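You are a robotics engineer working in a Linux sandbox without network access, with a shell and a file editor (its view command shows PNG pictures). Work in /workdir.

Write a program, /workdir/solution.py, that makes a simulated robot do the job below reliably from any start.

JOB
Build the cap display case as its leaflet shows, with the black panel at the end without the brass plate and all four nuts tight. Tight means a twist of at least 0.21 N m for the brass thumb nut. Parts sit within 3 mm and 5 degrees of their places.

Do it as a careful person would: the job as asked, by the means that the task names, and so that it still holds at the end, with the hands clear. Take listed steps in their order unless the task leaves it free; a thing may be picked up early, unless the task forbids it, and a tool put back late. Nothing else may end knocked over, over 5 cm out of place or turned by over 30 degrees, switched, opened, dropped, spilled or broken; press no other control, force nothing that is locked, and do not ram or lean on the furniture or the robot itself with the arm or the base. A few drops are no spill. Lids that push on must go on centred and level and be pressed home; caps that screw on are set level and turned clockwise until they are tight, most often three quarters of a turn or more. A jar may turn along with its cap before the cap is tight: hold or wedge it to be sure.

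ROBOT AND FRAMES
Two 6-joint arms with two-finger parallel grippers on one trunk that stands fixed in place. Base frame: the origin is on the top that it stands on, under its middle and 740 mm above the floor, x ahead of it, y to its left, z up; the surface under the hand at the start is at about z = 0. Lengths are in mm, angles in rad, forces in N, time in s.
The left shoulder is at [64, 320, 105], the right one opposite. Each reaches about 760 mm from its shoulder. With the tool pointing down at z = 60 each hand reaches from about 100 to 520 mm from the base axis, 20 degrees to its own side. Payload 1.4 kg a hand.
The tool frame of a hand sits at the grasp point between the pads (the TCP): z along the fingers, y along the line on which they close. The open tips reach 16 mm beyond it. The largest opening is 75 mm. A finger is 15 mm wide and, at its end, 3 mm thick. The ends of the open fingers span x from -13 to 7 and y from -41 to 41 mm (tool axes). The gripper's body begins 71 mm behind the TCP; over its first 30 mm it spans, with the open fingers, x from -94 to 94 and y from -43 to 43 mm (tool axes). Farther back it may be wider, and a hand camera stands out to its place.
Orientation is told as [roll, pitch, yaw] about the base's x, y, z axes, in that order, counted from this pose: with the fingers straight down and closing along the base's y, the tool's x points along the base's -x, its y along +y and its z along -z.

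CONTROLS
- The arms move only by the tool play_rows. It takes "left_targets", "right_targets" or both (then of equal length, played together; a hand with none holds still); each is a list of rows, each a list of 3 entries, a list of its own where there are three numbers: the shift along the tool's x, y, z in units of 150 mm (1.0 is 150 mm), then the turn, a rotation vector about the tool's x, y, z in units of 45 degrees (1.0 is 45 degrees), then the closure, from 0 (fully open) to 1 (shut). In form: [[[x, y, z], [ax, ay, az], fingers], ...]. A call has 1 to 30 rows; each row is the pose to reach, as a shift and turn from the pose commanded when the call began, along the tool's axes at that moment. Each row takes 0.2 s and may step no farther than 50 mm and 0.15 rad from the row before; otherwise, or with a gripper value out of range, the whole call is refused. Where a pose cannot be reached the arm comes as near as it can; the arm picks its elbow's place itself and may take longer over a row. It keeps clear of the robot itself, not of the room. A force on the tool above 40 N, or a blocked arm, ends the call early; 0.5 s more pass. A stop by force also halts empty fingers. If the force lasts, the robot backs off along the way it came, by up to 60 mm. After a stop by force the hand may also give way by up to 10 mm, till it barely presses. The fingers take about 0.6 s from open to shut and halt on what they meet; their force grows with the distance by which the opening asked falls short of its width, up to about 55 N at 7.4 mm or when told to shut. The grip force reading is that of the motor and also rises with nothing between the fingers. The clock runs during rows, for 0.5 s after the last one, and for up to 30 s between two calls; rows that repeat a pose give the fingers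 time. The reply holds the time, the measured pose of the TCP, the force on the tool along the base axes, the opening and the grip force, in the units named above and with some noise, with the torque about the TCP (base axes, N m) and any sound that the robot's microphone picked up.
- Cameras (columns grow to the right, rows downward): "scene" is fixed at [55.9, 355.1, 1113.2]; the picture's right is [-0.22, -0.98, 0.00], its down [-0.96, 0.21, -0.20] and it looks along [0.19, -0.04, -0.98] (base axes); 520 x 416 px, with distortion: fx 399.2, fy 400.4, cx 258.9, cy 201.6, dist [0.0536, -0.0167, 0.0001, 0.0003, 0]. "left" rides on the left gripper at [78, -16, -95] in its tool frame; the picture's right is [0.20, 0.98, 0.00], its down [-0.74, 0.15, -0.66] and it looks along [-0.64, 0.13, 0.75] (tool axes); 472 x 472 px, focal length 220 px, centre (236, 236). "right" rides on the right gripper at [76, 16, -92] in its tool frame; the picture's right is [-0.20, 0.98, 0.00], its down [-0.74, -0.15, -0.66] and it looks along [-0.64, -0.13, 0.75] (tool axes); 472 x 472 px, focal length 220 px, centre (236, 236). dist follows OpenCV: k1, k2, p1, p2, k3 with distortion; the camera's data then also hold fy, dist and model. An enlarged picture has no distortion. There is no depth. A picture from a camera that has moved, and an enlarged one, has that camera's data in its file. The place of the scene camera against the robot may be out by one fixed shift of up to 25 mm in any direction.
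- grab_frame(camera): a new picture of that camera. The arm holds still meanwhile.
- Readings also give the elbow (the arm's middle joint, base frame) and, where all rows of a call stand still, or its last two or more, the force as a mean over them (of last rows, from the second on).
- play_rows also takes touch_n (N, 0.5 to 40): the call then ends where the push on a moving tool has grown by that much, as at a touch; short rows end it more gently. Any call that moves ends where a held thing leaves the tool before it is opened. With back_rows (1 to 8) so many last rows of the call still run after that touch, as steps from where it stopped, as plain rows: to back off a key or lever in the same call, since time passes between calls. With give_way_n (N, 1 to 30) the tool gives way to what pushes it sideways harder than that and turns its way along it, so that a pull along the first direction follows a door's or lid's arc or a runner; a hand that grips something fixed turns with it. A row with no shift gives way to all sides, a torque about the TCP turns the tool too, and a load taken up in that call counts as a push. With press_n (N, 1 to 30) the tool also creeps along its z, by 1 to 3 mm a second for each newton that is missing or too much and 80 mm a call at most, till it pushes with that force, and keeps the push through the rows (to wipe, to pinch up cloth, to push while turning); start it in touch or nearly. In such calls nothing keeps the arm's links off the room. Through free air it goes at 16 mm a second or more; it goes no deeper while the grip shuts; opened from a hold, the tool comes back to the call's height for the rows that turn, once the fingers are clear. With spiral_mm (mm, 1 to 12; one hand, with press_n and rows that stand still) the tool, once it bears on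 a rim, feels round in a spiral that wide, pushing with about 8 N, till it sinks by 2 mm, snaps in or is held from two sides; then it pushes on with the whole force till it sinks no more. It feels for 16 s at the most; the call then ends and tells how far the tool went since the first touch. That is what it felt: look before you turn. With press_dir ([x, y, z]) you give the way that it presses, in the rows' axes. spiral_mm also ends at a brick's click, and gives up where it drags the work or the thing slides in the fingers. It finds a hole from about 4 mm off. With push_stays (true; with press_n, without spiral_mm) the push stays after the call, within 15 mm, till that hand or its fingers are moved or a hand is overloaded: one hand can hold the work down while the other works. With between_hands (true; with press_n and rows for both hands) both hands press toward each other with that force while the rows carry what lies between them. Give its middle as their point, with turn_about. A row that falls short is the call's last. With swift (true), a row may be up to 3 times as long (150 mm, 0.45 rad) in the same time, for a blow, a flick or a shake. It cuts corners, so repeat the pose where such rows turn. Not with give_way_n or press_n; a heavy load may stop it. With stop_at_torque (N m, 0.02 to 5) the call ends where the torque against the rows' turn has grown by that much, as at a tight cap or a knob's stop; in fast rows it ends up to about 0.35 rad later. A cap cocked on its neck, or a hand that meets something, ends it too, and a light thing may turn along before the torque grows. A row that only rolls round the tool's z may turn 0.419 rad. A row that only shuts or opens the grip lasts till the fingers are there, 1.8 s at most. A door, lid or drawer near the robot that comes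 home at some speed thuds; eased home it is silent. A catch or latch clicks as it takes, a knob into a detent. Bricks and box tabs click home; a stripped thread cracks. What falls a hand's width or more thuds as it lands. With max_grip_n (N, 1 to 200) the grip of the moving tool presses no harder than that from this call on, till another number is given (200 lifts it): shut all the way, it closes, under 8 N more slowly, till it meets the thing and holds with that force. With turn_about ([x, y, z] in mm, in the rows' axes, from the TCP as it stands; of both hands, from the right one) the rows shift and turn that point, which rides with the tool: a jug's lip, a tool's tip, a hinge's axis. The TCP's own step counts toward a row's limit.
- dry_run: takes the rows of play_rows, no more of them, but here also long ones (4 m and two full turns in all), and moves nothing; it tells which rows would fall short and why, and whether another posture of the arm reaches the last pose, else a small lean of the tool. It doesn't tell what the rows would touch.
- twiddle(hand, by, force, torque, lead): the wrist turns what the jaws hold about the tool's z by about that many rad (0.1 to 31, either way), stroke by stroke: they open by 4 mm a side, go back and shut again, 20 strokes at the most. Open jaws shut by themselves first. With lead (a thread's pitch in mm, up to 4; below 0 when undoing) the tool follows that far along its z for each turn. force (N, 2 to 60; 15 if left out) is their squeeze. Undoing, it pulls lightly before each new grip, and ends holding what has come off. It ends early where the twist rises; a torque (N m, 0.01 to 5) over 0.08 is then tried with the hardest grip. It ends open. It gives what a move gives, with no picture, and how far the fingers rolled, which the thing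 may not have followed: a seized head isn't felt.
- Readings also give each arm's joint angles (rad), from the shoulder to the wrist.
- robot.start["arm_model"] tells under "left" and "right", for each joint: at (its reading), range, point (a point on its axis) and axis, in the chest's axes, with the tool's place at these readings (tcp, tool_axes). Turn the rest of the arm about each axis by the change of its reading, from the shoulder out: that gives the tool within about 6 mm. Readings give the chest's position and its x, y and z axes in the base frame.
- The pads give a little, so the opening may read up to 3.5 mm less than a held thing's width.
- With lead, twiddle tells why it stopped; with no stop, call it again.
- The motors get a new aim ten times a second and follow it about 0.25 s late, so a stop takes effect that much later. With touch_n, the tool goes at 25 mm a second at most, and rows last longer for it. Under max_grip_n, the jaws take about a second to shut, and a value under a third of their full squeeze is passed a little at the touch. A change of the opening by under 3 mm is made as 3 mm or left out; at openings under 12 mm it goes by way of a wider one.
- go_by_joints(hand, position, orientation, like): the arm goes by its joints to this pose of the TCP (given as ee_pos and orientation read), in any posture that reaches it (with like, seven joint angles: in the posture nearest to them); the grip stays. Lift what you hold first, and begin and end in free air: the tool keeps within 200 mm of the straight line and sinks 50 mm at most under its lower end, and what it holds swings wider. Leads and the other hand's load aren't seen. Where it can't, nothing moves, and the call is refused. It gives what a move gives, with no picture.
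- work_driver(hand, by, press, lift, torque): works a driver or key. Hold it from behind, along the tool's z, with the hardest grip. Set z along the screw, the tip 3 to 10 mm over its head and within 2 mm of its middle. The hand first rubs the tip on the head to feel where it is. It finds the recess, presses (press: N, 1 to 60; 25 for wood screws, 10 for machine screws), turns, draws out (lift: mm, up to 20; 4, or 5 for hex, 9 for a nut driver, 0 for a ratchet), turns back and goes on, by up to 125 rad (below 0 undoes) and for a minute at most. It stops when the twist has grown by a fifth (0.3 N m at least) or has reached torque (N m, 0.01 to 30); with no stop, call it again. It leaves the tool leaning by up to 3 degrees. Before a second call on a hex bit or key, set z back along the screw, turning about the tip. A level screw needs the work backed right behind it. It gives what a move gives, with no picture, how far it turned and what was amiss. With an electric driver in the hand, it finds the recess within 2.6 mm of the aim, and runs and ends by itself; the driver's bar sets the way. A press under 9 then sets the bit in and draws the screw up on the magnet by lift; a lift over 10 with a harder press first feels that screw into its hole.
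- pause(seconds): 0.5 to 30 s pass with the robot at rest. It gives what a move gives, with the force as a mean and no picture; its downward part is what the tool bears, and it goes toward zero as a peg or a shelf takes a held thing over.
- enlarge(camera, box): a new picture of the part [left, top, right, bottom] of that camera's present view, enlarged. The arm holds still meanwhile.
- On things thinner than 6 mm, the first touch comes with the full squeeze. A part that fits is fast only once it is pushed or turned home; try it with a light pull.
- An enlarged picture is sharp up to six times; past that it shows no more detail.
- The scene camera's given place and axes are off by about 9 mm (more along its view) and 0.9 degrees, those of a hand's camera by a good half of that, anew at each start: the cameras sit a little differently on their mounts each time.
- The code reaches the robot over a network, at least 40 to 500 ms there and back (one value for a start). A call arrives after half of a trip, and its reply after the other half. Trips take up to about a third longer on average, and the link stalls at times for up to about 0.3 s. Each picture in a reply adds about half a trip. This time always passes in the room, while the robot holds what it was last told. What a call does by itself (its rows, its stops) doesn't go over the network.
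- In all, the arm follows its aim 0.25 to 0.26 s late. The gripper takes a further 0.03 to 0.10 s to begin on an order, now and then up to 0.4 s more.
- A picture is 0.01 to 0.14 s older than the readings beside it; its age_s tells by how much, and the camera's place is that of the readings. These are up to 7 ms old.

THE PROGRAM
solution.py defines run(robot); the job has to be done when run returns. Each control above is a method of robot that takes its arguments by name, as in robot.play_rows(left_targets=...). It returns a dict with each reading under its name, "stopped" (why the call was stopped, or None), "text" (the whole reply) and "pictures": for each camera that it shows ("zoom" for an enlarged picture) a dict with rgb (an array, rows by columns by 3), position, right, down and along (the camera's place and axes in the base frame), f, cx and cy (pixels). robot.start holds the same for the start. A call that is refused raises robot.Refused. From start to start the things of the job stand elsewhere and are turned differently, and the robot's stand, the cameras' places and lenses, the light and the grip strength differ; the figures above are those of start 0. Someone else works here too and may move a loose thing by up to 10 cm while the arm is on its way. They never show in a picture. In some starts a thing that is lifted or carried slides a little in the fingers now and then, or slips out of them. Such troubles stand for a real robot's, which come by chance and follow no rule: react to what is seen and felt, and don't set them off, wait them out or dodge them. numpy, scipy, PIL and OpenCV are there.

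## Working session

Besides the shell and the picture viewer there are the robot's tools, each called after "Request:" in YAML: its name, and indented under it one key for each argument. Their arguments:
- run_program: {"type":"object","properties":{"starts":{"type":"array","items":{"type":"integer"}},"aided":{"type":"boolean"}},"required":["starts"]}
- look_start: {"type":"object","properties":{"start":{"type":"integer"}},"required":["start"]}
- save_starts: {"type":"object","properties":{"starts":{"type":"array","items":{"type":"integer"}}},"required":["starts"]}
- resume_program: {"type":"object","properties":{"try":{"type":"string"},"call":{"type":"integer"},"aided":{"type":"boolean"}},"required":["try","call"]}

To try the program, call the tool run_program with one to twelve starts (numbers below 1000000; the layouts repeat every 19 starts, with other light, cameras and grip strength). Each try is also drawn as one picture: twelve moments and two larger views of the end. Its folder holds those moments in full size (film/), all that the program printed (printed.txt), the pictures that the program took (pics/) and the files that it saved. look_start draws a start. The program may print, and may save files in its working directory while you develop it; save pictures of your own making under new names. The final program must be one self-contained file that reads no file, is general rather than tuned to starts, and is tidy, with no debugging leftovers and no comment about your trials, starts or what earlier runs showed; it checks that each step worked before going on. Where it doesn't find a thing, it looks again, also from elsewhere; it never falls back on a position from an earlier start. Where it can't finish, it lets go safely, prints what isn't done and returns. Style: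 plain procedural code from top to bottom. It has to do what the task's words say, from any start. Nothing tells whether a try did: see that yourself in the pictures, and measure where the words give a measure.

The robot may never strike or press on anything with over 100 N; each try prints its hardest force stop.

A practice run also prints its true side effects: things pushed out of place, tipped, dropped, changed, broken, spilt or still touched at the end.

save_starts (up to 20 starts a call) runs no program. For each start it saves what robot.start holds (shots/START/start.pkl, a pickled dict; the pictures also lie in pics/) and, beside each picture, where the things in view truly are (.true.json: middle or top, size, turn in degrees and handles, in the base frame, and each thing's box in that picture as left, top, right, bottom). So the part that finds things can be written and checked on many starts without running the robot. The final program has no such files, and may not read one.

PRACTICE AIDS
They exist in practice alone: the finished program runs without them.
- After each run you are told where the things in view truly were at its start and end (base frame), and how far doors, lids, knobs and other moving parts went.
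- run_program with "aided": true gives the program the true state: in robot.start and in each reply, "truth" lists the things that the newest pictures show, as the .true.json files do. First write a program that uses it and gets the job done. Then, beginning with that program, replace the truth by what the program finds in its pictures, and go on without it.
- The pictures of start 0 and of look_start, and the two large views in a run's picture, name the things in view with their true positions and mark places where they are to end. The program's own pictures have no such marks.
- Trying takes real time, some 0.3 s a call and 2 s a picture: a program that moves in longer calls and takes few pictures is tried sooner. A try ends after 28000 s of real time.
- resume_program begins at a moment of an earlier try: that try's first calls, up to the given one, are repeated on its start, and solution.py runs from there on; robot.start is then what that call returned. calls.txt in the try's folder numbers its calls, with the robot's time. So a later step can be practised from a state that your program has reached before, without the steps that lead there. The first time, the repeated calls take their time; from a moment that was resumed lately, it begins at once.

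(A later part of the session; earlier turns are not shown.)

Request:
run_program:
  starts: [40,43,54,55,57,58,61,63,66,68,69,71]
  aided: false

```text
start 40: the program ran to its end; ended at 3631 s after 2059 calls; force stops 0; side effects: none; picture: runs/035_start40/film.png
truly, at the start (base frame, mm): case plinth middle [336.0, 219.0, 79.0], turned -92.0 degrees; slotted post middle [102.0, 525.0, 76.0], turned -61.0 degrees; slotted post middle [158.0, 555.0, 76.0], turned -61.0 degrees; slotted post middle [133.0, 469.0, 76.0], turned -61.0 degrees; slotted post middle [189.0, 499.0, 76.0], turned -61.0 degrees; short panel middle [422.0, 379.0, 68.0], turned -2.0 degrees; back panel middle [423.0, 417.0, 68.0], turned -2.0 degrees; long panel middle [425.0, 455.0, 68.0], turned -2.0 degrees; long panel middle [426.0, 493.0, 68.0], turned -2.0 degrees; cap block middle [491.0, 610.0, 41.0], turned -180.0 degrees; case lid middle [280.0, -79.0, 14.0], turned 84.0 degrees; brass thumb nut middle [201.0, -282.0, 7.0], turned 46.0 degrees; brass thumb nut middle [321.0, -269.0, 7.0], turned 44.0 degrees; brass thumb nut middle [384.0, -329.0, 7.0], turned -127.0 degrees; brass thumb nut middle [491.0, -252.0, 7.0], turned 0.0 degrees; button tin middle [388.0, -425.0, 13.0], turned -90.0 degrees
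truly, at the end (base frame, mm): case plinth middle [315.0, 93.0, 79.0], turned -77.0 degrees; slotted post middle [481.0, 31.0, 80.0], turned -167.0 degrees; slotted post middle [151.0, 154.0, 80.0], turned -167.0 degrees; slotted post middle [196.0, -37.0, 80.0], turned -167.0 degrees; slotted post middle [435.0, 222.0, 80.0], turned -76.0 degrees; short panel middle [173.0, 60.0, 84.0], turned -77.0 degrees; back panel middle [458.0, 127.0, 84.0], turned -77.0 degrees; long panel middle [339.0, -3.0, 84.0], turned 14.0 degrees; long panel middle [293.0, 188.0, 84.0], turned 13.0 degrees; cap block middle [350.0, 100.0, 65.0], turned -163.0 degrees; case lid middle [316.0, 92.0, 158.0], turned 103.0 degrees; brass thumb nut middle [197.0, -37.0, 154.0], turned 10.0 degrees; brass thumb nut middle [151.0, 154.0, 154.0], turned 9.0 degrees; brass thumb nut middle [481.0, 31.0, 154.0], turned -118.0 degrees; brass thumb nut middle [435.0, 222.0, 154.0], turned -13.0 degrees; post holder middle [145.0, 512.0, 14.0], turned -61.0 degrees
The case is built and its four nuts are tight.
calls 2059 real 2662

start 43: the program ran to its end; ended at 4678 s after 3073 calls; force stops 0; side effects: none; picture: runs/035_start43/film.png
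truly, at the start (base frame, mm): case plinth middle [306.0, 211.0, 79.0], turned -93.0 degrees; slotted post middle [208.0, 630.0, 76.0], turned -102.0 degrees; slotted post middle [270.0, 617.0, 76.0], turned -102.0 degrees; slotted post middle [195.0, 567.0, 76.0], turned -102.0 degrees; slotted post middle [257.0, 554.0, 76.0], turned -102.0 degrees; short panel middle [347.0, 379.0, 67.0], turned 3.0 degrees; back panel middle [345.0, 411.0, 67.0], turned 3.0 degrees; long panel middle [343.0, 448.0, 67.0], turned 3.0 degrees; long panel middle [341.0, 486.0, 67.0], turned 3.0 degrees; cap block middle [596.0, 588.0, 41.0], turned -102.0 degrees; case lid middle [352.0, -44.0, 14.0], turned -90.0 degrees; brass thumb nut middle [319.0, -300.0, 7.0], turned 172.0 degrees; brass thumb nut middle [302.0, -245.0, 7.0], turned 147.0 degrees; brass thumb nut middle [451.0, -296.0, 7.0], turned -11.0 degrees; brass thumb nut middle [502.0, -217.0, 7.0], turned 62.0 degrees; button tin middle [388.0, -425.0, 13.0], turned -90.0 degrees
truly, at the end (base frame, mm): case plinth middle [308.0, 94.0, 79.0], turned -74.0 degrees; slotted post middle [194.0, -39.0, 80.0], turned 106.0 degrees; slotted post middle [142.0, 150.0, 80.0], turned -164.0 degrees; slotted post middle [423.0, 228.0, 80.0], turned -163.0 degrees; slotted post middle [476.0, 39.0, 80.0], turned -165.0 degrees; short panel middle [168.0, 56.0, 84.0], turned -74.0 degrees; back panel middle [450.0, 135.0, 84.0], turned -74.0 degrees; long panel middle [335.0, 0.0, 84.0], turned 15.0 degrees; long panel middle [282.0, 189.0, 84.0], turned 15.0 degrees; cap block middle [342.0, 103.0, 65.0], turned -91.0 degrees; case lid middle [308.0, 93.0, 158.0], turned -74.0 degrees; brass thumb nut middle [263.0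, 32.0, 154.0], turned -173.0 degrees; brass thumb nut middle [241.0, 122.0, 154.0], turned 170.0 degrees; brass thumb nut middle [387.0, 61.0, 154.0], turned 18.0 degrees; brass thumb nut middle [358.0, 157.0, 154.0], turned 80.0 degrees; cotton reel middle [235.0, -500.0, 21.0], turned 90.0 degrees
Not done: nut 1, nut 2, nut 3, nut 4; the thread does not take the nut.
calls 3073 real 3634

start 54: the program ran to its end; ended at 3589 s after 2096 calls; force stops 0; side effects: none; picture: runs/035_start54/film.png
truly, at the start (base frame, mm): case plinth middle [323.0, 199.0, 79.0], turned -91.0 degrees; slotted post middle [239.0, 603.0, 76.0], turned -93.0 degrees; slotted post middle [302.0, 600.0, 76.0], turned -93.0 degrees; slotted post middle [235.0, 539.0, 76.0], turned -93.0 degrees; slotted post middle [299.0, 536.0, 76.0], turned -93.0 degrees; short panel middle [263.0, 358.0, 68.0], turned 7.0 degrees; back panel middle [258.0, 396.0, 68.0], turned 7.0 degrees; long panel middle [254.0, 434.0, 68.0], turned 7.0 degrees; long panel middle [249.0, 471.0, 68.0], turned 7.0 degrees; cap block middle [451.0, 587.0, 41.0], turned 2.0 degrees; case lid middle [355.0, -55.0, 14.0], turned -90.0 degrees; brass thumb nut middle [345.0, -209.0, 7.0], turned 128.0 degrees; brass thumb nut middle [428.0, -348.0, 7.0], turned -103.0 degrees; brass thumb nut middle [570.0, -93.0, 7.0], turned 77.0 degrees; brass thumb nut middle [416.0, -284.0, 7.0], turned -95.0 degrees; post holder middle [269.0, 570.0, 14.0], turned -93.0 degrees
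truly, at the end (base frame, mm): case plinth middle [317.0, 97.0, 79.0], turned -76.0 degrees; slotted post middle [152.0, 157.0, 80.0], turned -166.0 degrees; slotted post middle [435.0, 227.0, 80.0], turned -75.0 degrees; slotted post middle [482.0, 38.0, 80.0], turned -167.0 degrees; slotted post middle [199.0, -33.0, 80.0], turned -166.0 degrees; short panel middle [175.0, 63.0, 84.0], turned -76.0 degrees; back panel middle [459.0, 133.0, 84.0], turned -76.0 degrees; long panel middle [340.0, 2.0, 84.0], turned 14.0 degrees; long panel middle [294.0, 192.0, 84.0], turned 14.0 degrees; cap block middle [352.0, 106.0, 65.0], turned -167.0 degrees; case lid middle [317.0, 96.0, 158.0], turned -76.0 degrees; brass thumb nut middle [199.0, -33.0, 154.0], turned 109.0 degrees; brass thumb nut middle [152.0, 157.0, 154.0], turned -121.0 degrees; brass thumb nut middle [483.0, 37.0, 154.0], turned 98.0 degrees; brass thumb nut middle [435.0, 228.0, 154.0], turned -160.0 degrees; thimble middle [235.0, -425.0, 11.0], turned -90.0 degrees
The case is built and its four nuts are tight.
calls 2096 real 2676

start 55: the program ran to its end; ended at 2700 s after 1545 calls; force stops 0; side effects: none; picture: runs/035_start55/film.png
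truly, at the start (base frame, mm): case plinth middle [323.0, 311.0, 79.0], turned -92.0 degrees; slotted post middle [95.0, 590.0, 76.0], turned -84.0 degrees; slotted post middle [159.0, 597.0, 76.0], turned -84.0 degrees; slotted post middle [102.0, 527.0, 76.0], turned -84.0 degrees; slotted post middle [166.0, 534.0, 76.0], turned -84.0 degrees; short panel middle [379.0, 479.0, 68.0], turned 3.0 degrees; back panel middle [377.0, 517.0, 68.0], turned 3.0 degrees; long panel middle [375.0, 555.0, 68.0], turned 3.0 degrees; long panel middle [373.0, 593.0, 68.0], turned 3.0 degrees; cap block middle [507.0, 716.0, 41.0], turned 77.0 degrees; case lid middle [355.0, 45.0, 14.0], turned -90.0 degrees; brass thumb nut middle [122.0, -93.0, 7.0], turned 86.0 degrees; brass thumb nut middle [322.0, -164.0, 7.0], turned 165.0 degrees; brass thumb nut middle [297.0, -219.0, 7.0], turned -137.0 degrees; brass thumb nut middle [380.0, -187.0, 7.0], turned 31.0 degrees; button tin middle [388.0, -325.0, 13.0], turned -90.0 degrees
truly, at the end (base frame, mm): case plinth middle [322.0, 98.0, 79.0], turned -76.0 degrees; slotted post middle [95.0, 590.0, 76.0], turned -84.0 degrees; slotted post middle [159.0, 597.0, 76.0], turned -84.0 degrees; slotted post middle [271.0, 395.0, 11.0], turned -127.0 degrees; slotted post middle [488.0, 38.0, 80.0], turned 105.0 degrees; short panel middle [379.0, 479.0, 68.0], turned 3.0 degrees; back panel middle [377.0, 517.0, 68.0], turned 3.0 degrees; long panel middle [375.0, 555.0, 68.0], turned 3.0 degrees; long panel middle [373.0, 593.0, 68.0], turned 3.0 degrees; cap block middle [356.0, 105.0, 65.0], turned 92.0 degrees; case lid middle [372.0, -167.0, 14.0], turned -83.0 degrees; brass thumb nut middle [429.0, -114.0, 10.0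], turned 72.0 degrees; brass thumb nut middle [317.0, -221.0, 10.0], turned 163.0 degrees; brass thumb nut middle [437.0, -210.0, 10.0], turned 167.0 degrees; brass thumb nut middle [307.0, -128.0, 10.0], turned -155.0 degrees; cotton reel middle [295.0, -400.0, 21.0], turned 90.0 degrees
Not done: post 2, post 3, post 4, the short panel, the black panel, long panel 1, long panel 2, the lid, finding the closed case, nut 1, nut 2, nut 3, nut 4; the post is not to be seen.
calls 1545 real 1392

start 57: the simulator could not run this start; take another

start 58: the program ran to its end; ended at 3290 s after 2065 calls; force stops 0; side effects: none; picture: runs/035_start58/film.png
truly, at the start (base frame, mm): case plinth middle [328.0, 215.0, 79.0], turned -89.0 degrees; slotted post middle [221.0, 636.0, 76.0], turned -111.0 degrees; slotted post middle [281.0, 613.0, 76.0], turned -111.0 degrees; slotted post middle [198.0, 576.0, 76.0], turned -111.0 degrees; slotted post middle [258.0, 553.0, 76.0], turned -111.0 degrees; short panel middle [338.0, 368.0, 68.0], turned -5.0 degrees; back panel middle [341.0, 406.0, 68.0], turned -5.0 degrees; long panel middle [344.0, 444.0, 68.0], turned -5.0 degrees; long panel middle [348.0, 482.0, 68.0], turned -5.0 degrees; cap block middle [436.0, 589.0, 41.0], turned -87.0 degrees; case lid middle [340.0, -69.0, 14.0], turned -87.0 degrees; brass thumb nut middle [125.0, -197.0, 7.0], turned -10.0 degrees; brass thumb nut middle [178.0, -245.0, 7.0], turned 161.0 degrees; brass thumb nut middle [446.0, -306.0, 7.0], turned 87.0 degrees; brass thumb nut middle [497.0, -305.0, 7.0], turned 12.0 degrees; button tin middle [388.0, -425.0, 13.0], turned -90.0 degrees
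truly, at the end (base frame, mm): case plinth middle [306.0, 99.0, 79.0], turned -76.0 degrees; slotted post middle [424.0, 229.0, 80.0], turned -165.0 degrees; slotted post middle [188.0, -32.0, 80.0], turned 104.0 degrees; slotted post middle [472.0, 39.0, 80.0], turned 103.0 degrees; slotted post middle [141.0, 158.0, 80.0], turned -166.0 degrees; short panel middle [165.0, 64.0, 84.0], turned -76.0 degrees; back panel middle [448.0, 134.0, 84.0], turned -76.0 degrees; long panel middle [329.0, 3.0, 84.0], turned 14.0 degrees; long panel middle [283.0, 193.0, 84.0], turned 14.0 degrees; cap block middle [341.0, 108.0, 65.0], turned 169.0 degrees; case lid middle [307.0, 98.0, 158.0], turned -76.0 degrees; brass thumb nut middle [424.0, 229.0, 154.0], turned 95.0 degrees; brass thumb nut middle [189.0, -32.0, 154.0], turned 125.0 degrees; brass thumb nut middle [141.0, 158.0, 154.0], turned 53.0 degrees; brass thumb nut middle [472.0, 39.0, 154.0], turned 30.0 degrees; thimble middle [235.0, -425.0, 11.0], turned -90.0 degrees
The case is built and its four nuts are tight.
calls 2065 real 2486

start 61: the program ran to its end; ended at 3652 s after 2159 calls; force stops 0; side effects: none; picture: runs/035_start61/film.png
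truly, at the start (base frame, mm): case plinth middle [313.0, 264.0, 79.0], turned -92.0 degrees; slotted post middle [176.0, 698.0, 76.0], turned -88.0 degrees; slotted post middle [240.0, 701.0, 76.0], turned -88.0 degrees; slotted post middle [178.0, 634.0, 76.0], turned -88.0 degrees; slotted post middle [242.0, 637.0, 76.0], turned -88.0 degrees; short panel middle [403.0, 432.0, 68.0], turned -3.0 degrees; back panel middle [407.0, 469.0, 68.0], turned -3.0 degrees; long panel middle [409.0, 508.0, 68.0], turned -3.0 degrees; long panel middle [411.0, 545.0, 68.0], turned -3.0 degrees; cap block middle [584.0, 654.0, 41.0], turned 173.0 degrees; case lid middle [316.0, -4.0, 14.0], turned -95.0 degrees; brass thumb nut middle [261.0, -182.0, 7.0], turned 7.0 degrees; brass thumb nut middle [413.0, -275.0, 7.0], turned 17.0 degrees; brass thumb nut middle [354.0, -166.0, 7.0], turned -147.0 degrees; brass thumb nut middle [506.0, -193.0, 7.0], turned 23.0 degrees; button tin middle [388.0, -375.0, 13.0], turned -90.0 degrees
truly, at the end (base frame, mm): case plinth middle [297.0, 90.0, 79.0], turned -77.0 degrees; slotted post middle [133.0, 153.0, 80.0], turned 103.0 degrees; slotted post middle [178.0, -39.0, 80.0], turned -166.0 degrees; slotted post middle [463.0, 27.0, 80.0], turned 103.0 degrees; slotted post middle [418.0, 218.0, 80.0], turned -76.0 degrees; short panel middle [156.0, 57.0, 84.0], turned -77.0 degrees; back panel middle [440.0, 123.0, 84.0], turned -77.0 degrees; long panel middle [321.0, -6.0, 84.0], turned 13.0 degrees; long panel middle [276.0, 185.0, 84.0], turned 13.0 degrees; cap block middle [332.0, 97.0, 65.0], turned -174.0 degrees; case lid middle [298.0, 91.0, 158.0], turned -77.0 degrees; brass thumb nut middle [417.0, 218.0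, 154.0], turned 27.0 degrees; brass thumb nut middle [178.0, -39.0, 154.0], turned -23.0 degrees; brass thumb nut middle [462.0, 27.0, 154.0], turned -142.0 degrees; brass thumb nut middle [133.0, 152.0, 154.0], turned -11.0 degrees; cotton reel middle [235.0, -450.0, 21.0], turned 90.0 degrees
The case is built and its four nuts are tight.
calls 2159 real 2887

start 63: the program ran to its end; ended at 3800 s after 2131 calls; force stops 0; side effects: none; picture: runs/035_start63/film.png
truly, at the start (base frame, mm): case plinth middle [344.0, 209.0, 79.0], turned -90.0 degrees; slotted post middle [222.0, 646.0, 76.0], turned -118.0 degrees; slotted post middle [279.0, 616.0, 76.0], turned -118.0 degrees; slotted post middle [192.0, 589.0, 76.0], turned -118.0 degrees; slotted post middle [249.0, 560.0, 76.0], turned -118.0 degrees; short panel middle [299.0, 372.0, 67.0], turned -10.0 degrees; back panel middle [305.0, 409.0, 67.0], turned -10.0 degrees; long panel middle [312.0, 453.0, 67.0], turned -10.0 degrees; long panel middle [319.0, 484.0, 67.0], turned -10.0 degrees; cap block middle [582.0, 513.0, 41.0], turned 123.0 degrees; case lid middle [333.0, -84.0, 14.0], turned -100.0 degrees; brass thumb nut middle [262.0, -259.0, 7.0], turned -144.0 degrees; brass thumb nut middle [359.0, -260.0, 7.0], turned -90.0 degrees; brass thumb nut middle [370.0, -329.0, 7.0], turned 161.0 degrees; brass thumb nut middle [437.0, -272.0, 7.0], turned 115.0 degrees; button tin middle [388.0, -425.0, 13.0], turned -90.0 degrees
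truly, at the end (base frame, mm): case plinth middle [310.0, 100.0, 79.0], turned -75.0 degrees; slotted post middle [144.0, 156.0, 80.0], turned 105.0 degrees; slotted post middle [195.0, -33.0, 80.0], turned 105.0 degrees; slotted post middle [477.0, 44.0, 80.0], turned 105.0 degrees; slotted post middle [425.0, 233.0, 80.0], turned -165.0 degrees; short panel middle [169.0, 62.0, 84.0], turned -75.0 degrees; back panel middle [451.0, 139.0, 84.0], turned -75.0 degrees; long panel middle [335.0, 5.0, 84.0], turned 15.0 degrees; long panel middle [285.0, 194.0, 84.0], turned 15.0 degrees; cap block middle [343.0, 109.0, 65.0], turned -9.0 degrees; case lid middle [310.0, 99.0, 158.0], turned -75.0 degrees; brass thumb nut middle [477.0, 44.0, 154.0], turned -143.0 degrees; brass thumb nut middle [195.0, -33.0, 154.0], turned -127.0 degrees; brass thumb nut middle [144.0, 156.0, 154.0], turned 131.0 degrees; brass thumb nut middle [425.0, 233.0, 154.0], turned 111.0 degrees; thimble middle [235.0, -425.0, 11.0], turned -90.0 degrees
The case is built and its four nuts are tight.
calls 2131 real 2892

start 66: the program ran to its end; ended at 3908 s after 2090 calls; force stops 0; side effects: none; picture: runs/035_start66/film.png
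truly, at the start (base frame, mm): case plinth middle [332.0, 215.0, 79.0], turned -89.0 degrees; slotted post middle [302.0, 639.0, 76.0], turned -102.0 degrees; slotted post middle [364.0, 626.0, 76.0], turned -102.0 degrees; slotted post middle [289.0, 576.0, 76.0], turned -102.0 degrees; slotted post middle [351.0, 563.0, 76.0], turned -102.0 degrees; short panel middle [315.0, 374.0, 68.0], turned 0.0 degrees; back panel middle [315.0, 412.0, 68.0], turned 0.0 degrees; long panel middle [315.0, 450.0, 68.0], turned 0.0 degrees; long panel middle [315.0, 488.0, 68.0], turned 0.0 degrees; cap block middle [526.0, 604.0, 41.0], turned 16.0 degrees; case lid middle [341.0, -66.0, 14.0], turned -90.0 degrees; brass thumb nut middle [244.0, -225.0, 7.0], turned 1.0 degrees; brass thumb nut middle [383.0, -239.0, 7.0], turned 63.0 degrees; brass thumb nut middle [320.0, -326.0, 7.0], turned -29.0 degrees; brass thumb nut middle [519.0, -227.0, 7.0], turned 102.0 degrees; post holder middle [327.0, 601.0, 14.0], turned -102.0 degrees
truly, at the end (base frame, mm): case plinth middle [320.0, 105.0, 79.0], turned -75.0 degrees; slotted post middle [436.0, 238.0, 80.0], turned -75.0 degrees; slotted post middle [206.0, -28.0, 80.0], turned -164.0 degrees; slotted post middle [488.0, 49.0, 80.0], turned -75.0 degrees; slotted post middle [154.0, 161.0, 80.0], turned -165.0 degrees; short panel middle [180.0, 67.0, 84.0], turned -74.0 degrees; back panel middle [463.0, 144.0, 84.0], turned -75.0 degrees; long panel middle [347.0, 10.0, 84.0], turned 15.0 degrees; long panel middle [295.0, 199.0, 84.0], turned 15.0 degrees; cap block middle [354.0, 114.0, 65.0], turned 25.0 degrees; case lid middle [320.0, 104.0, 158.0], turned -75.0 degrees; brass thumb nut middle [436.0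, 238.0, 154.0], turned 61.0 degrees; brass thumb nut middle [154.0, 161.0, 154.0], turned 147.0 degrees; brass thumb nut middle [206.0, -28.0, 154.0], turned -57.0 degrees; brass thumb nut middle [488.0, 49.0, 154.0], turned -178.0 degrees; thimble middle [235.0, -425.0, 11.0], turned -90.0 degrees
The case is built and its four nuts are tight.
calls 2090 real 2741

start 68: the simulator could not run this start; take another

start 69: the program ran to its end; ended at 4171 s after 2047 calls; force stops 0; side effects: none; picture: runs/035_start69/film.png
truly, at the start (base frame, mm): case plinth middle [344.0, 214.0, 79.0], turned -91.0 degrees; slotted post middle [146.0, 609.0, 76.0], turned -85.0 degrees; slotted post middle [210.0, 615.0, 76.0], turned -85.0 degrees; slotted post middle [152.0, 545.0, 76.0], turned -85.0 degrees; slotted post middle [216.0, 551.0, 76.0], turned -85.0 degrees; short panel middle [263.0, 373.0, 68.0], turned 0.0 degrees; back panel middle [263.0, 411.0, 68.0], turned 0.0 degrees; long panel middle [263.0, 449.0, 68.0], turned 0.0 degrees; long panel middle [264.0, 487.0, 68.0], turned 0.0 degrees; cap block middle [535.0, 551.0, 41.0], turned 25.0 degrees; case lid middle [307.0, -54.0, 14.0], turned -85.0 degrees; brass thumb nut middle [218.0, -300.0, 7.0], turned -153.0 degrees; brass thumb nut middle [278.0, -297.0, 7.0], turned 139.0 degrees; brass thumb nut middle [511.0, -137.0, 7.0], turned -4.0 degrees; brass thumb nut middle [388.0, -235.0, 7.0], turned 134.0 degrees; post holder middle [181.0, 580.0, 14.0], turned -85.0 degrees
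truly, at the end (base frame, mm): case plinth middle [307.0, 94.0, 79.0], turned -76.0 degrees; slotted post middle [472.0, 35.0, 80.0], turned -167.0 degrees; slotted post middle [142.0, 154.0, 80.0], turned -166.0 degrees; slotted post middle [190.0, -36.0, 80.0], turned -167.0 degrees; slotted post middle [425.0, 226.0, 80.0], turned -76.0 degrees; short panel middle [166.0, 60.0, 84.0], turned -76.0 degrees; back panel middle [449.0, 131.0, 84.0], turned -76.0 degrees; long panel middle [330.0, -1.0, 84.0], turned 14.0 degrees; long panel middle [284.0, 190.0, 84.0], turned 14.0 degrees; cap block middle [341.0, 102.0, 65.0], turned 38.0 degrees; case lid middle [306.0, 94.0, 158.0], turned -76.0 degrees; brass thumb nut middle [189.0, -36.0, 154.0], turned 170.0 degrees; brass thumb nut middle [142.0, 154.0, 154.0], turned 115.0 degrees; brass thumb nut middle [425.0, 225.0, 154.0], turned 2.0 degrees; brass thumb nut middle [473.0, 35.0, 154.0], turned 141.0 degrees; thimble middle [235.0, -425.0, 11.0], turned -90.0 degrees
The case is built and its four nuts are tight.
calls 2047 real 2926

start 71: the program ran to its end; ended at 4020 s after 2154 calls; force stops 0; side effects: none; picture: runs/035_start71/film.png
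truly, at the start (base frame, mm): case plinth middle [324.0, 225.0, 79.0], turned -91.0 degrees; slotted post middle [264.0, 624.0, 76.0], turned -104.0 degrees; slotted post middle [327.0, 609.0, 76.0], turned -104.0 degrees; slotted post middle [249.0, 562.0, 76.0], turned -104.0 degrees; slotted post middle [311.0, 547.0, 76.0], turned -104.0 degrees; short panel middle [357.0, 379.0, 67.0], turned 0.0 degrees; back panel middle [355.0, 411.0, 68.0], turned 0.0 degrees; long panel middle [355.0, 449.0, 67.0], turned 0.0 degrees; long panel middle [355.0, 487.0, 67.0], turned 0.0 degrees; cap block middle [439.0, 587.0, 41.0], turned 91.0 degrees; case lid middle [338.0, -42.0, 14.0], turned -95.0 degrees; brass thumb nut middle [284.0, -330.0, 7.0], turned -23.0 degrees; brass thumb nut middle [330.0, -252.0, 7.0], turned 173.0 degrees; brass thumb nut middle [397.0, -229.0, 7.0], turned -159.0 degrees; brass thumb nut middle [528.0, -324.0, 7.0], turned 150.0 degrees; post holder middle [288.0, 586.0, 14.0], turned -104.0 degrees
truly, at the end (base frame, mm): case plinth middle [324.0, 96.0, 79.0], turned -76.0 degrees; slotted post middle [207.0, -34.0, 80.0], turned 104.0 degrees; slotted post middle [442.0, 227.0, 80.0], turned -76.0 degrees; slotted post middle [490.0, 37.0, 80.0], turned -166.0 degrees; slotted post middle [158.0, 155.0, 80.0], turned -166.0 degrees; short panel middle [183.0, 61.0, 84.0], turned -76.0 degrees; back panel middle [466.0, 133.0, 84.0], turned -76.0 degrees; long panel middle [349.0, 1.0, 84.0], turned 14.0 degrees; long panel middle [301.0, 191.0, 84.0], turned 14.0 degrees; cap block middle [359.0, 105.0, 65.0], turned -14.0 degrees; case lid middle [326.0, 95.0, 158.0], turned -76.0 degrees; brass thumb nut middle [207.0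, -35.0, 154.0], turned -67.0 degrees; brass thumb nut middle [442.0, 227.0, 154.0], turned -163.0 degrees; brass thumb nut middle [159.0, 155.0, 154.0], turned 86.0 degrees; brass thumb nut middle [490.0, 37.0, 154.0], turned -125.0 degrees; thimble middle [235.0, -425.0, 11.0], turned -90.0 degrees
The case is built and its four nuts are tight.
calls 2154 real 2819
```

```bash
cd /workdir; ls; cat tmp/ev.sh; tmp/ev.sh runs/035_*; wc -l src/*
```

```text
__pycache__
an0.py
an1.py
an2.py
an3.py
final.py
kin0.py
lab.py
mk.sh
mkfinal.py
mont.py
old
pics
runs
shots
solution.py
src
src_old1
src_old2
src_old3
src_old4
start0
tmp
#!/bin/bash
# events per run
for d in "$@"; do echo "== $d"; awk '/STEP/{s=$3" "$4" "$5" "$6} /TROUBLE|AGAIN|STOPPED|NOTE|WIDTH|HAND SEARCH|NOT DOWN|PUT DOWN|CLEAR|PECK/{print s" | "$0}' $d/out.txt | sed 's/the commanded pose is now the measured one//' | cut -c1-170; done
== runs/035_start40
== runs/035_start43
2 gathering the nuts | [534] STOPPED play_rows stopped in row 9 (right hand): the held thing left the tool; 
2 gathering the nuts | [535] AGAIN the arm was stopped in row 9 (right hand): the held thing left the tool; 
2 gathering the nuts | [535] TROUBLE the arm was stopped in row 9 (right hand): the held thing left the tool; 
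2 gathering the nuts | [633] STOPPED play_rows stopped in row 7 (right hand): the held thing left the tool; 
2 gathering the nuts | [633] NOTE heard thud
2 gathering the nuts | [634] AGAIN the arm was stopped in row 7 (right hand): the held thing left the tool; 
2 gathering the nuts | [634] TROUBLE the arm was stopped in row 7 (right hand): the held thing left the tool; 
16 nut 1  | [1628] AGAIN the nut does not sit on its rod
16 nut 1  | [1657] AGAIN the thread does not take the nut
16 nut 1  | [1683] PECK (-0.3, 0)
16 nut 1  | [1695] AGAIN the thread does not take the nut
16 nut 1  | [1713] PECK (-0.3, 0)
16 nut 1  | [1731] AGAIN the thread does not take the nut
16 nut 1  | [1731] TROUBLE the thread does not take the nut
16 nut 1  | [1845] AGAIN the thread does not take the nut
16 nut 1  | [1869] PECK (-0.3, 0)
16 nut 1  | [1887] AGAIN the thread does not take the nut
16 nut 1  | [1907] PECK (-0.3, 0)
16 nut 1  | [1920] AGAIN the thread does not take the nut
16 nut 1  | [1940] PECK (-0.3, 0)
16 nut 1  | [1948] PECK (-1.8, 0)
16 nut 1  | [1967] AGAIN the nut does not sit on its rod
16 nut 1  | [1967] TROUBLE the nut does not sit on its rod
16 nut 1  | [2116] PECK (-0.3, 0)
16 nut 1  | [2125] PECK (-1.8, 0)
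16 nut 1  | [2141] PECK (1.2, 0)
16 nut 1  | [2153] PECK (-0.5, 1.3)
16 nut 1  | [2170] PECK (-0.5, -1.3)
16 nut 1  | [2180] AGAIN the thread does not take the nut
16 nut 1  | [2205] PECK (-0.3, 0)
16 nut 1  | [2214] PECK (-1.8, 0)
16 nut 1  | [2228] PECK (1.2, 0)
16 nut 1  | [2235] PECK (-0.5, 1.3)
16 nut 1  | [2253] PECK (-0.5, -1.3)
16 nut 1  | [2265] PECK (-3.3, 0)
16 nut 1  | [2279] PECK (2.7, 0)
16 nut 1  | [2279] AGAIN it does not go on
16 nut 1  | [2295] PECK (-0.3, 0)
16 nut 1  | [2304] PECK (-1.8, 0)
16 nut 1  | [2314] PECK (1.2, 0)
16 nut 1  | [2319] PECK (-0.5, 1.3)
16 nut 1  | [2338] PECK (-0.5, -1.3)
16 nut 1  | [2358] AGAIN the thread does not take the nut
16 nut 1  | [2387] PECK (-0.3, 0)
16 nut 1  | [2397] PECK (-1.8, 0)
16 nut 1  | [2414] PECK (1.2, 0)
16 nut 1  | [2433] PECK (-0.5, 1.3)
16 nut 1  | [2452] PECK (-0.5, -1.3)
16 nut 1  | [2459] AGAIN the thread does not take the nut
16 nut 1  | [2459] TROUBLE the thread does not take the nut
16 nut 1  | [2562] AGAIN the nut does not sit on its rod
16 nut 1  | [2582] PECK (-0.3, 0)
16 nut 1  | [2594] AGAIN the thread does not take the nut
16 nut 1  | [2615] PECK (-0.3, 0)
16 nut 1  | [2631] PECK (-1.8, 0)
16 nut 1  | [2647] PECK (1.2, 0)
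16 nut 1  | [2663] PECK (-0.5, 1.3)
16 nut 1  | [2670] PECK (-0.5, -1.3)
16 nut 1  | [2680] AGAIN the thread does not take the nut
16 nut 1  | [2700] PECK (-0.3, 0)
16 nut 1  | [2710] PECK (-1.8, 0)
16 nut 1  | [2725] PECK (1.2, 0)
16 nut 1  | [2743] PECK (-0.5, 1.3)
16 nut 1  | [2758] PECK (-0.5, -1.3)
16 nut 1  | [2771] AGAIN the thread does not take the nut
16 nut 1  | [2771] TROUBLE the thread does not take the nut
16 nut 1  | [2873] PECK (-0.3, 0)
16 nut 1  | [2884] AGAIN the thread does not take the nut
16 nut 1  | [2913] PECK (-0.3, 0)
16 nut 1  | [2919] PECK (-1.8, 0)
16 nut 1  | [2933] PECK (1.2, 0)
16 nut 1  | [2949] PECK (-0.5, 1.3)
16 nut 1  | [2972] AGAIN the thread does not take the nut
16 nut 1  | [2993] PECK (-0.3, 0)
16 nut 1  | [3016] AGAIN the thread does not take the nut
16 nut 1  | [3045] PECK (-0.3, 0)
16 nut 1  | [3060] AGAIN the thread does not take the nut
16 nut 1  | [3060] TROUBLE the thread does not take the nut
== runs/035_start54
2 gathering the nuts | [499] TROUBLE the nut is no longer in its place
== runs/035_start55
7 post 2  | [879] STOPPED play_rows stopped in row 17 (left hand): the held thing left the tool; 
7 post 2  | [879] NOTE heard thud
7 post 2  | [880] AGAIN the arm was stopped in row 17 (left hand): the held thing left the tool; 
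7 post 2  | [880] TROUBLE the arm was stopped in row 17 (left hand): the held thing left the tool; 
7 post 2  | [1213] TROUBLE the post is not to be seen
7 post 2  | [1544] TROUBLE the post is not to be seen
== runs/035_start58
== runs/035_start61
17 nut 2  | [1659] PECK (-0.3, 0)
17 nut 2  | [1669] PECK (-1.8, 0)
== runs/035_start63
9 post 4  | [1020] PECK (-0.3, 0)
9 post 4  | [1028] PECK (-1.8, 0)
== runs/035_start66
2 gathering the nuts | [500] STOPPED play_rows stopped in row 7 (right hand): the held thing left the tool; 
2 gathering the nuts | [501] AGAIN the arm was stopped in row 7 (right hand): the held thing left the tool; 
2 gathering the nuts | [501] TROUBLE the arm was stopped in row 7 (right hand): the held thing left the tool; 
2 gathering the nuts | [589] STOPPED play_rows stopped in row 7 (right hand): the held thing left the tool; 
2 gathering the nuts | [590] AGAIN the arm was stopped in row 7 (right hand): the held thing left the tool; 
2 gathering the nuts | [590] TROUBLE the arm was stopped in row 7 (right hand): the held thing left the tool; 
== runs/035_start69
== runs/035_start71
2 gathering the nuts | [550] TROUBLE the nut is no longer in its place
    73 src/dev.py
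    30 src/e1.py
    26 src/e2.py
    32 src/e3.py
    36 src/e4.py
    82 src/kin.py
   163 src/p1.py
   260 src/p2.py
   233 src/p3.py
   179 src/p4.py
    61 src/p5.py
   195 src/p6.py
    65 src/p7.py
   416 src/p8.py
   392 src/p9.py
    63 src/s1.py
  2306 total
```

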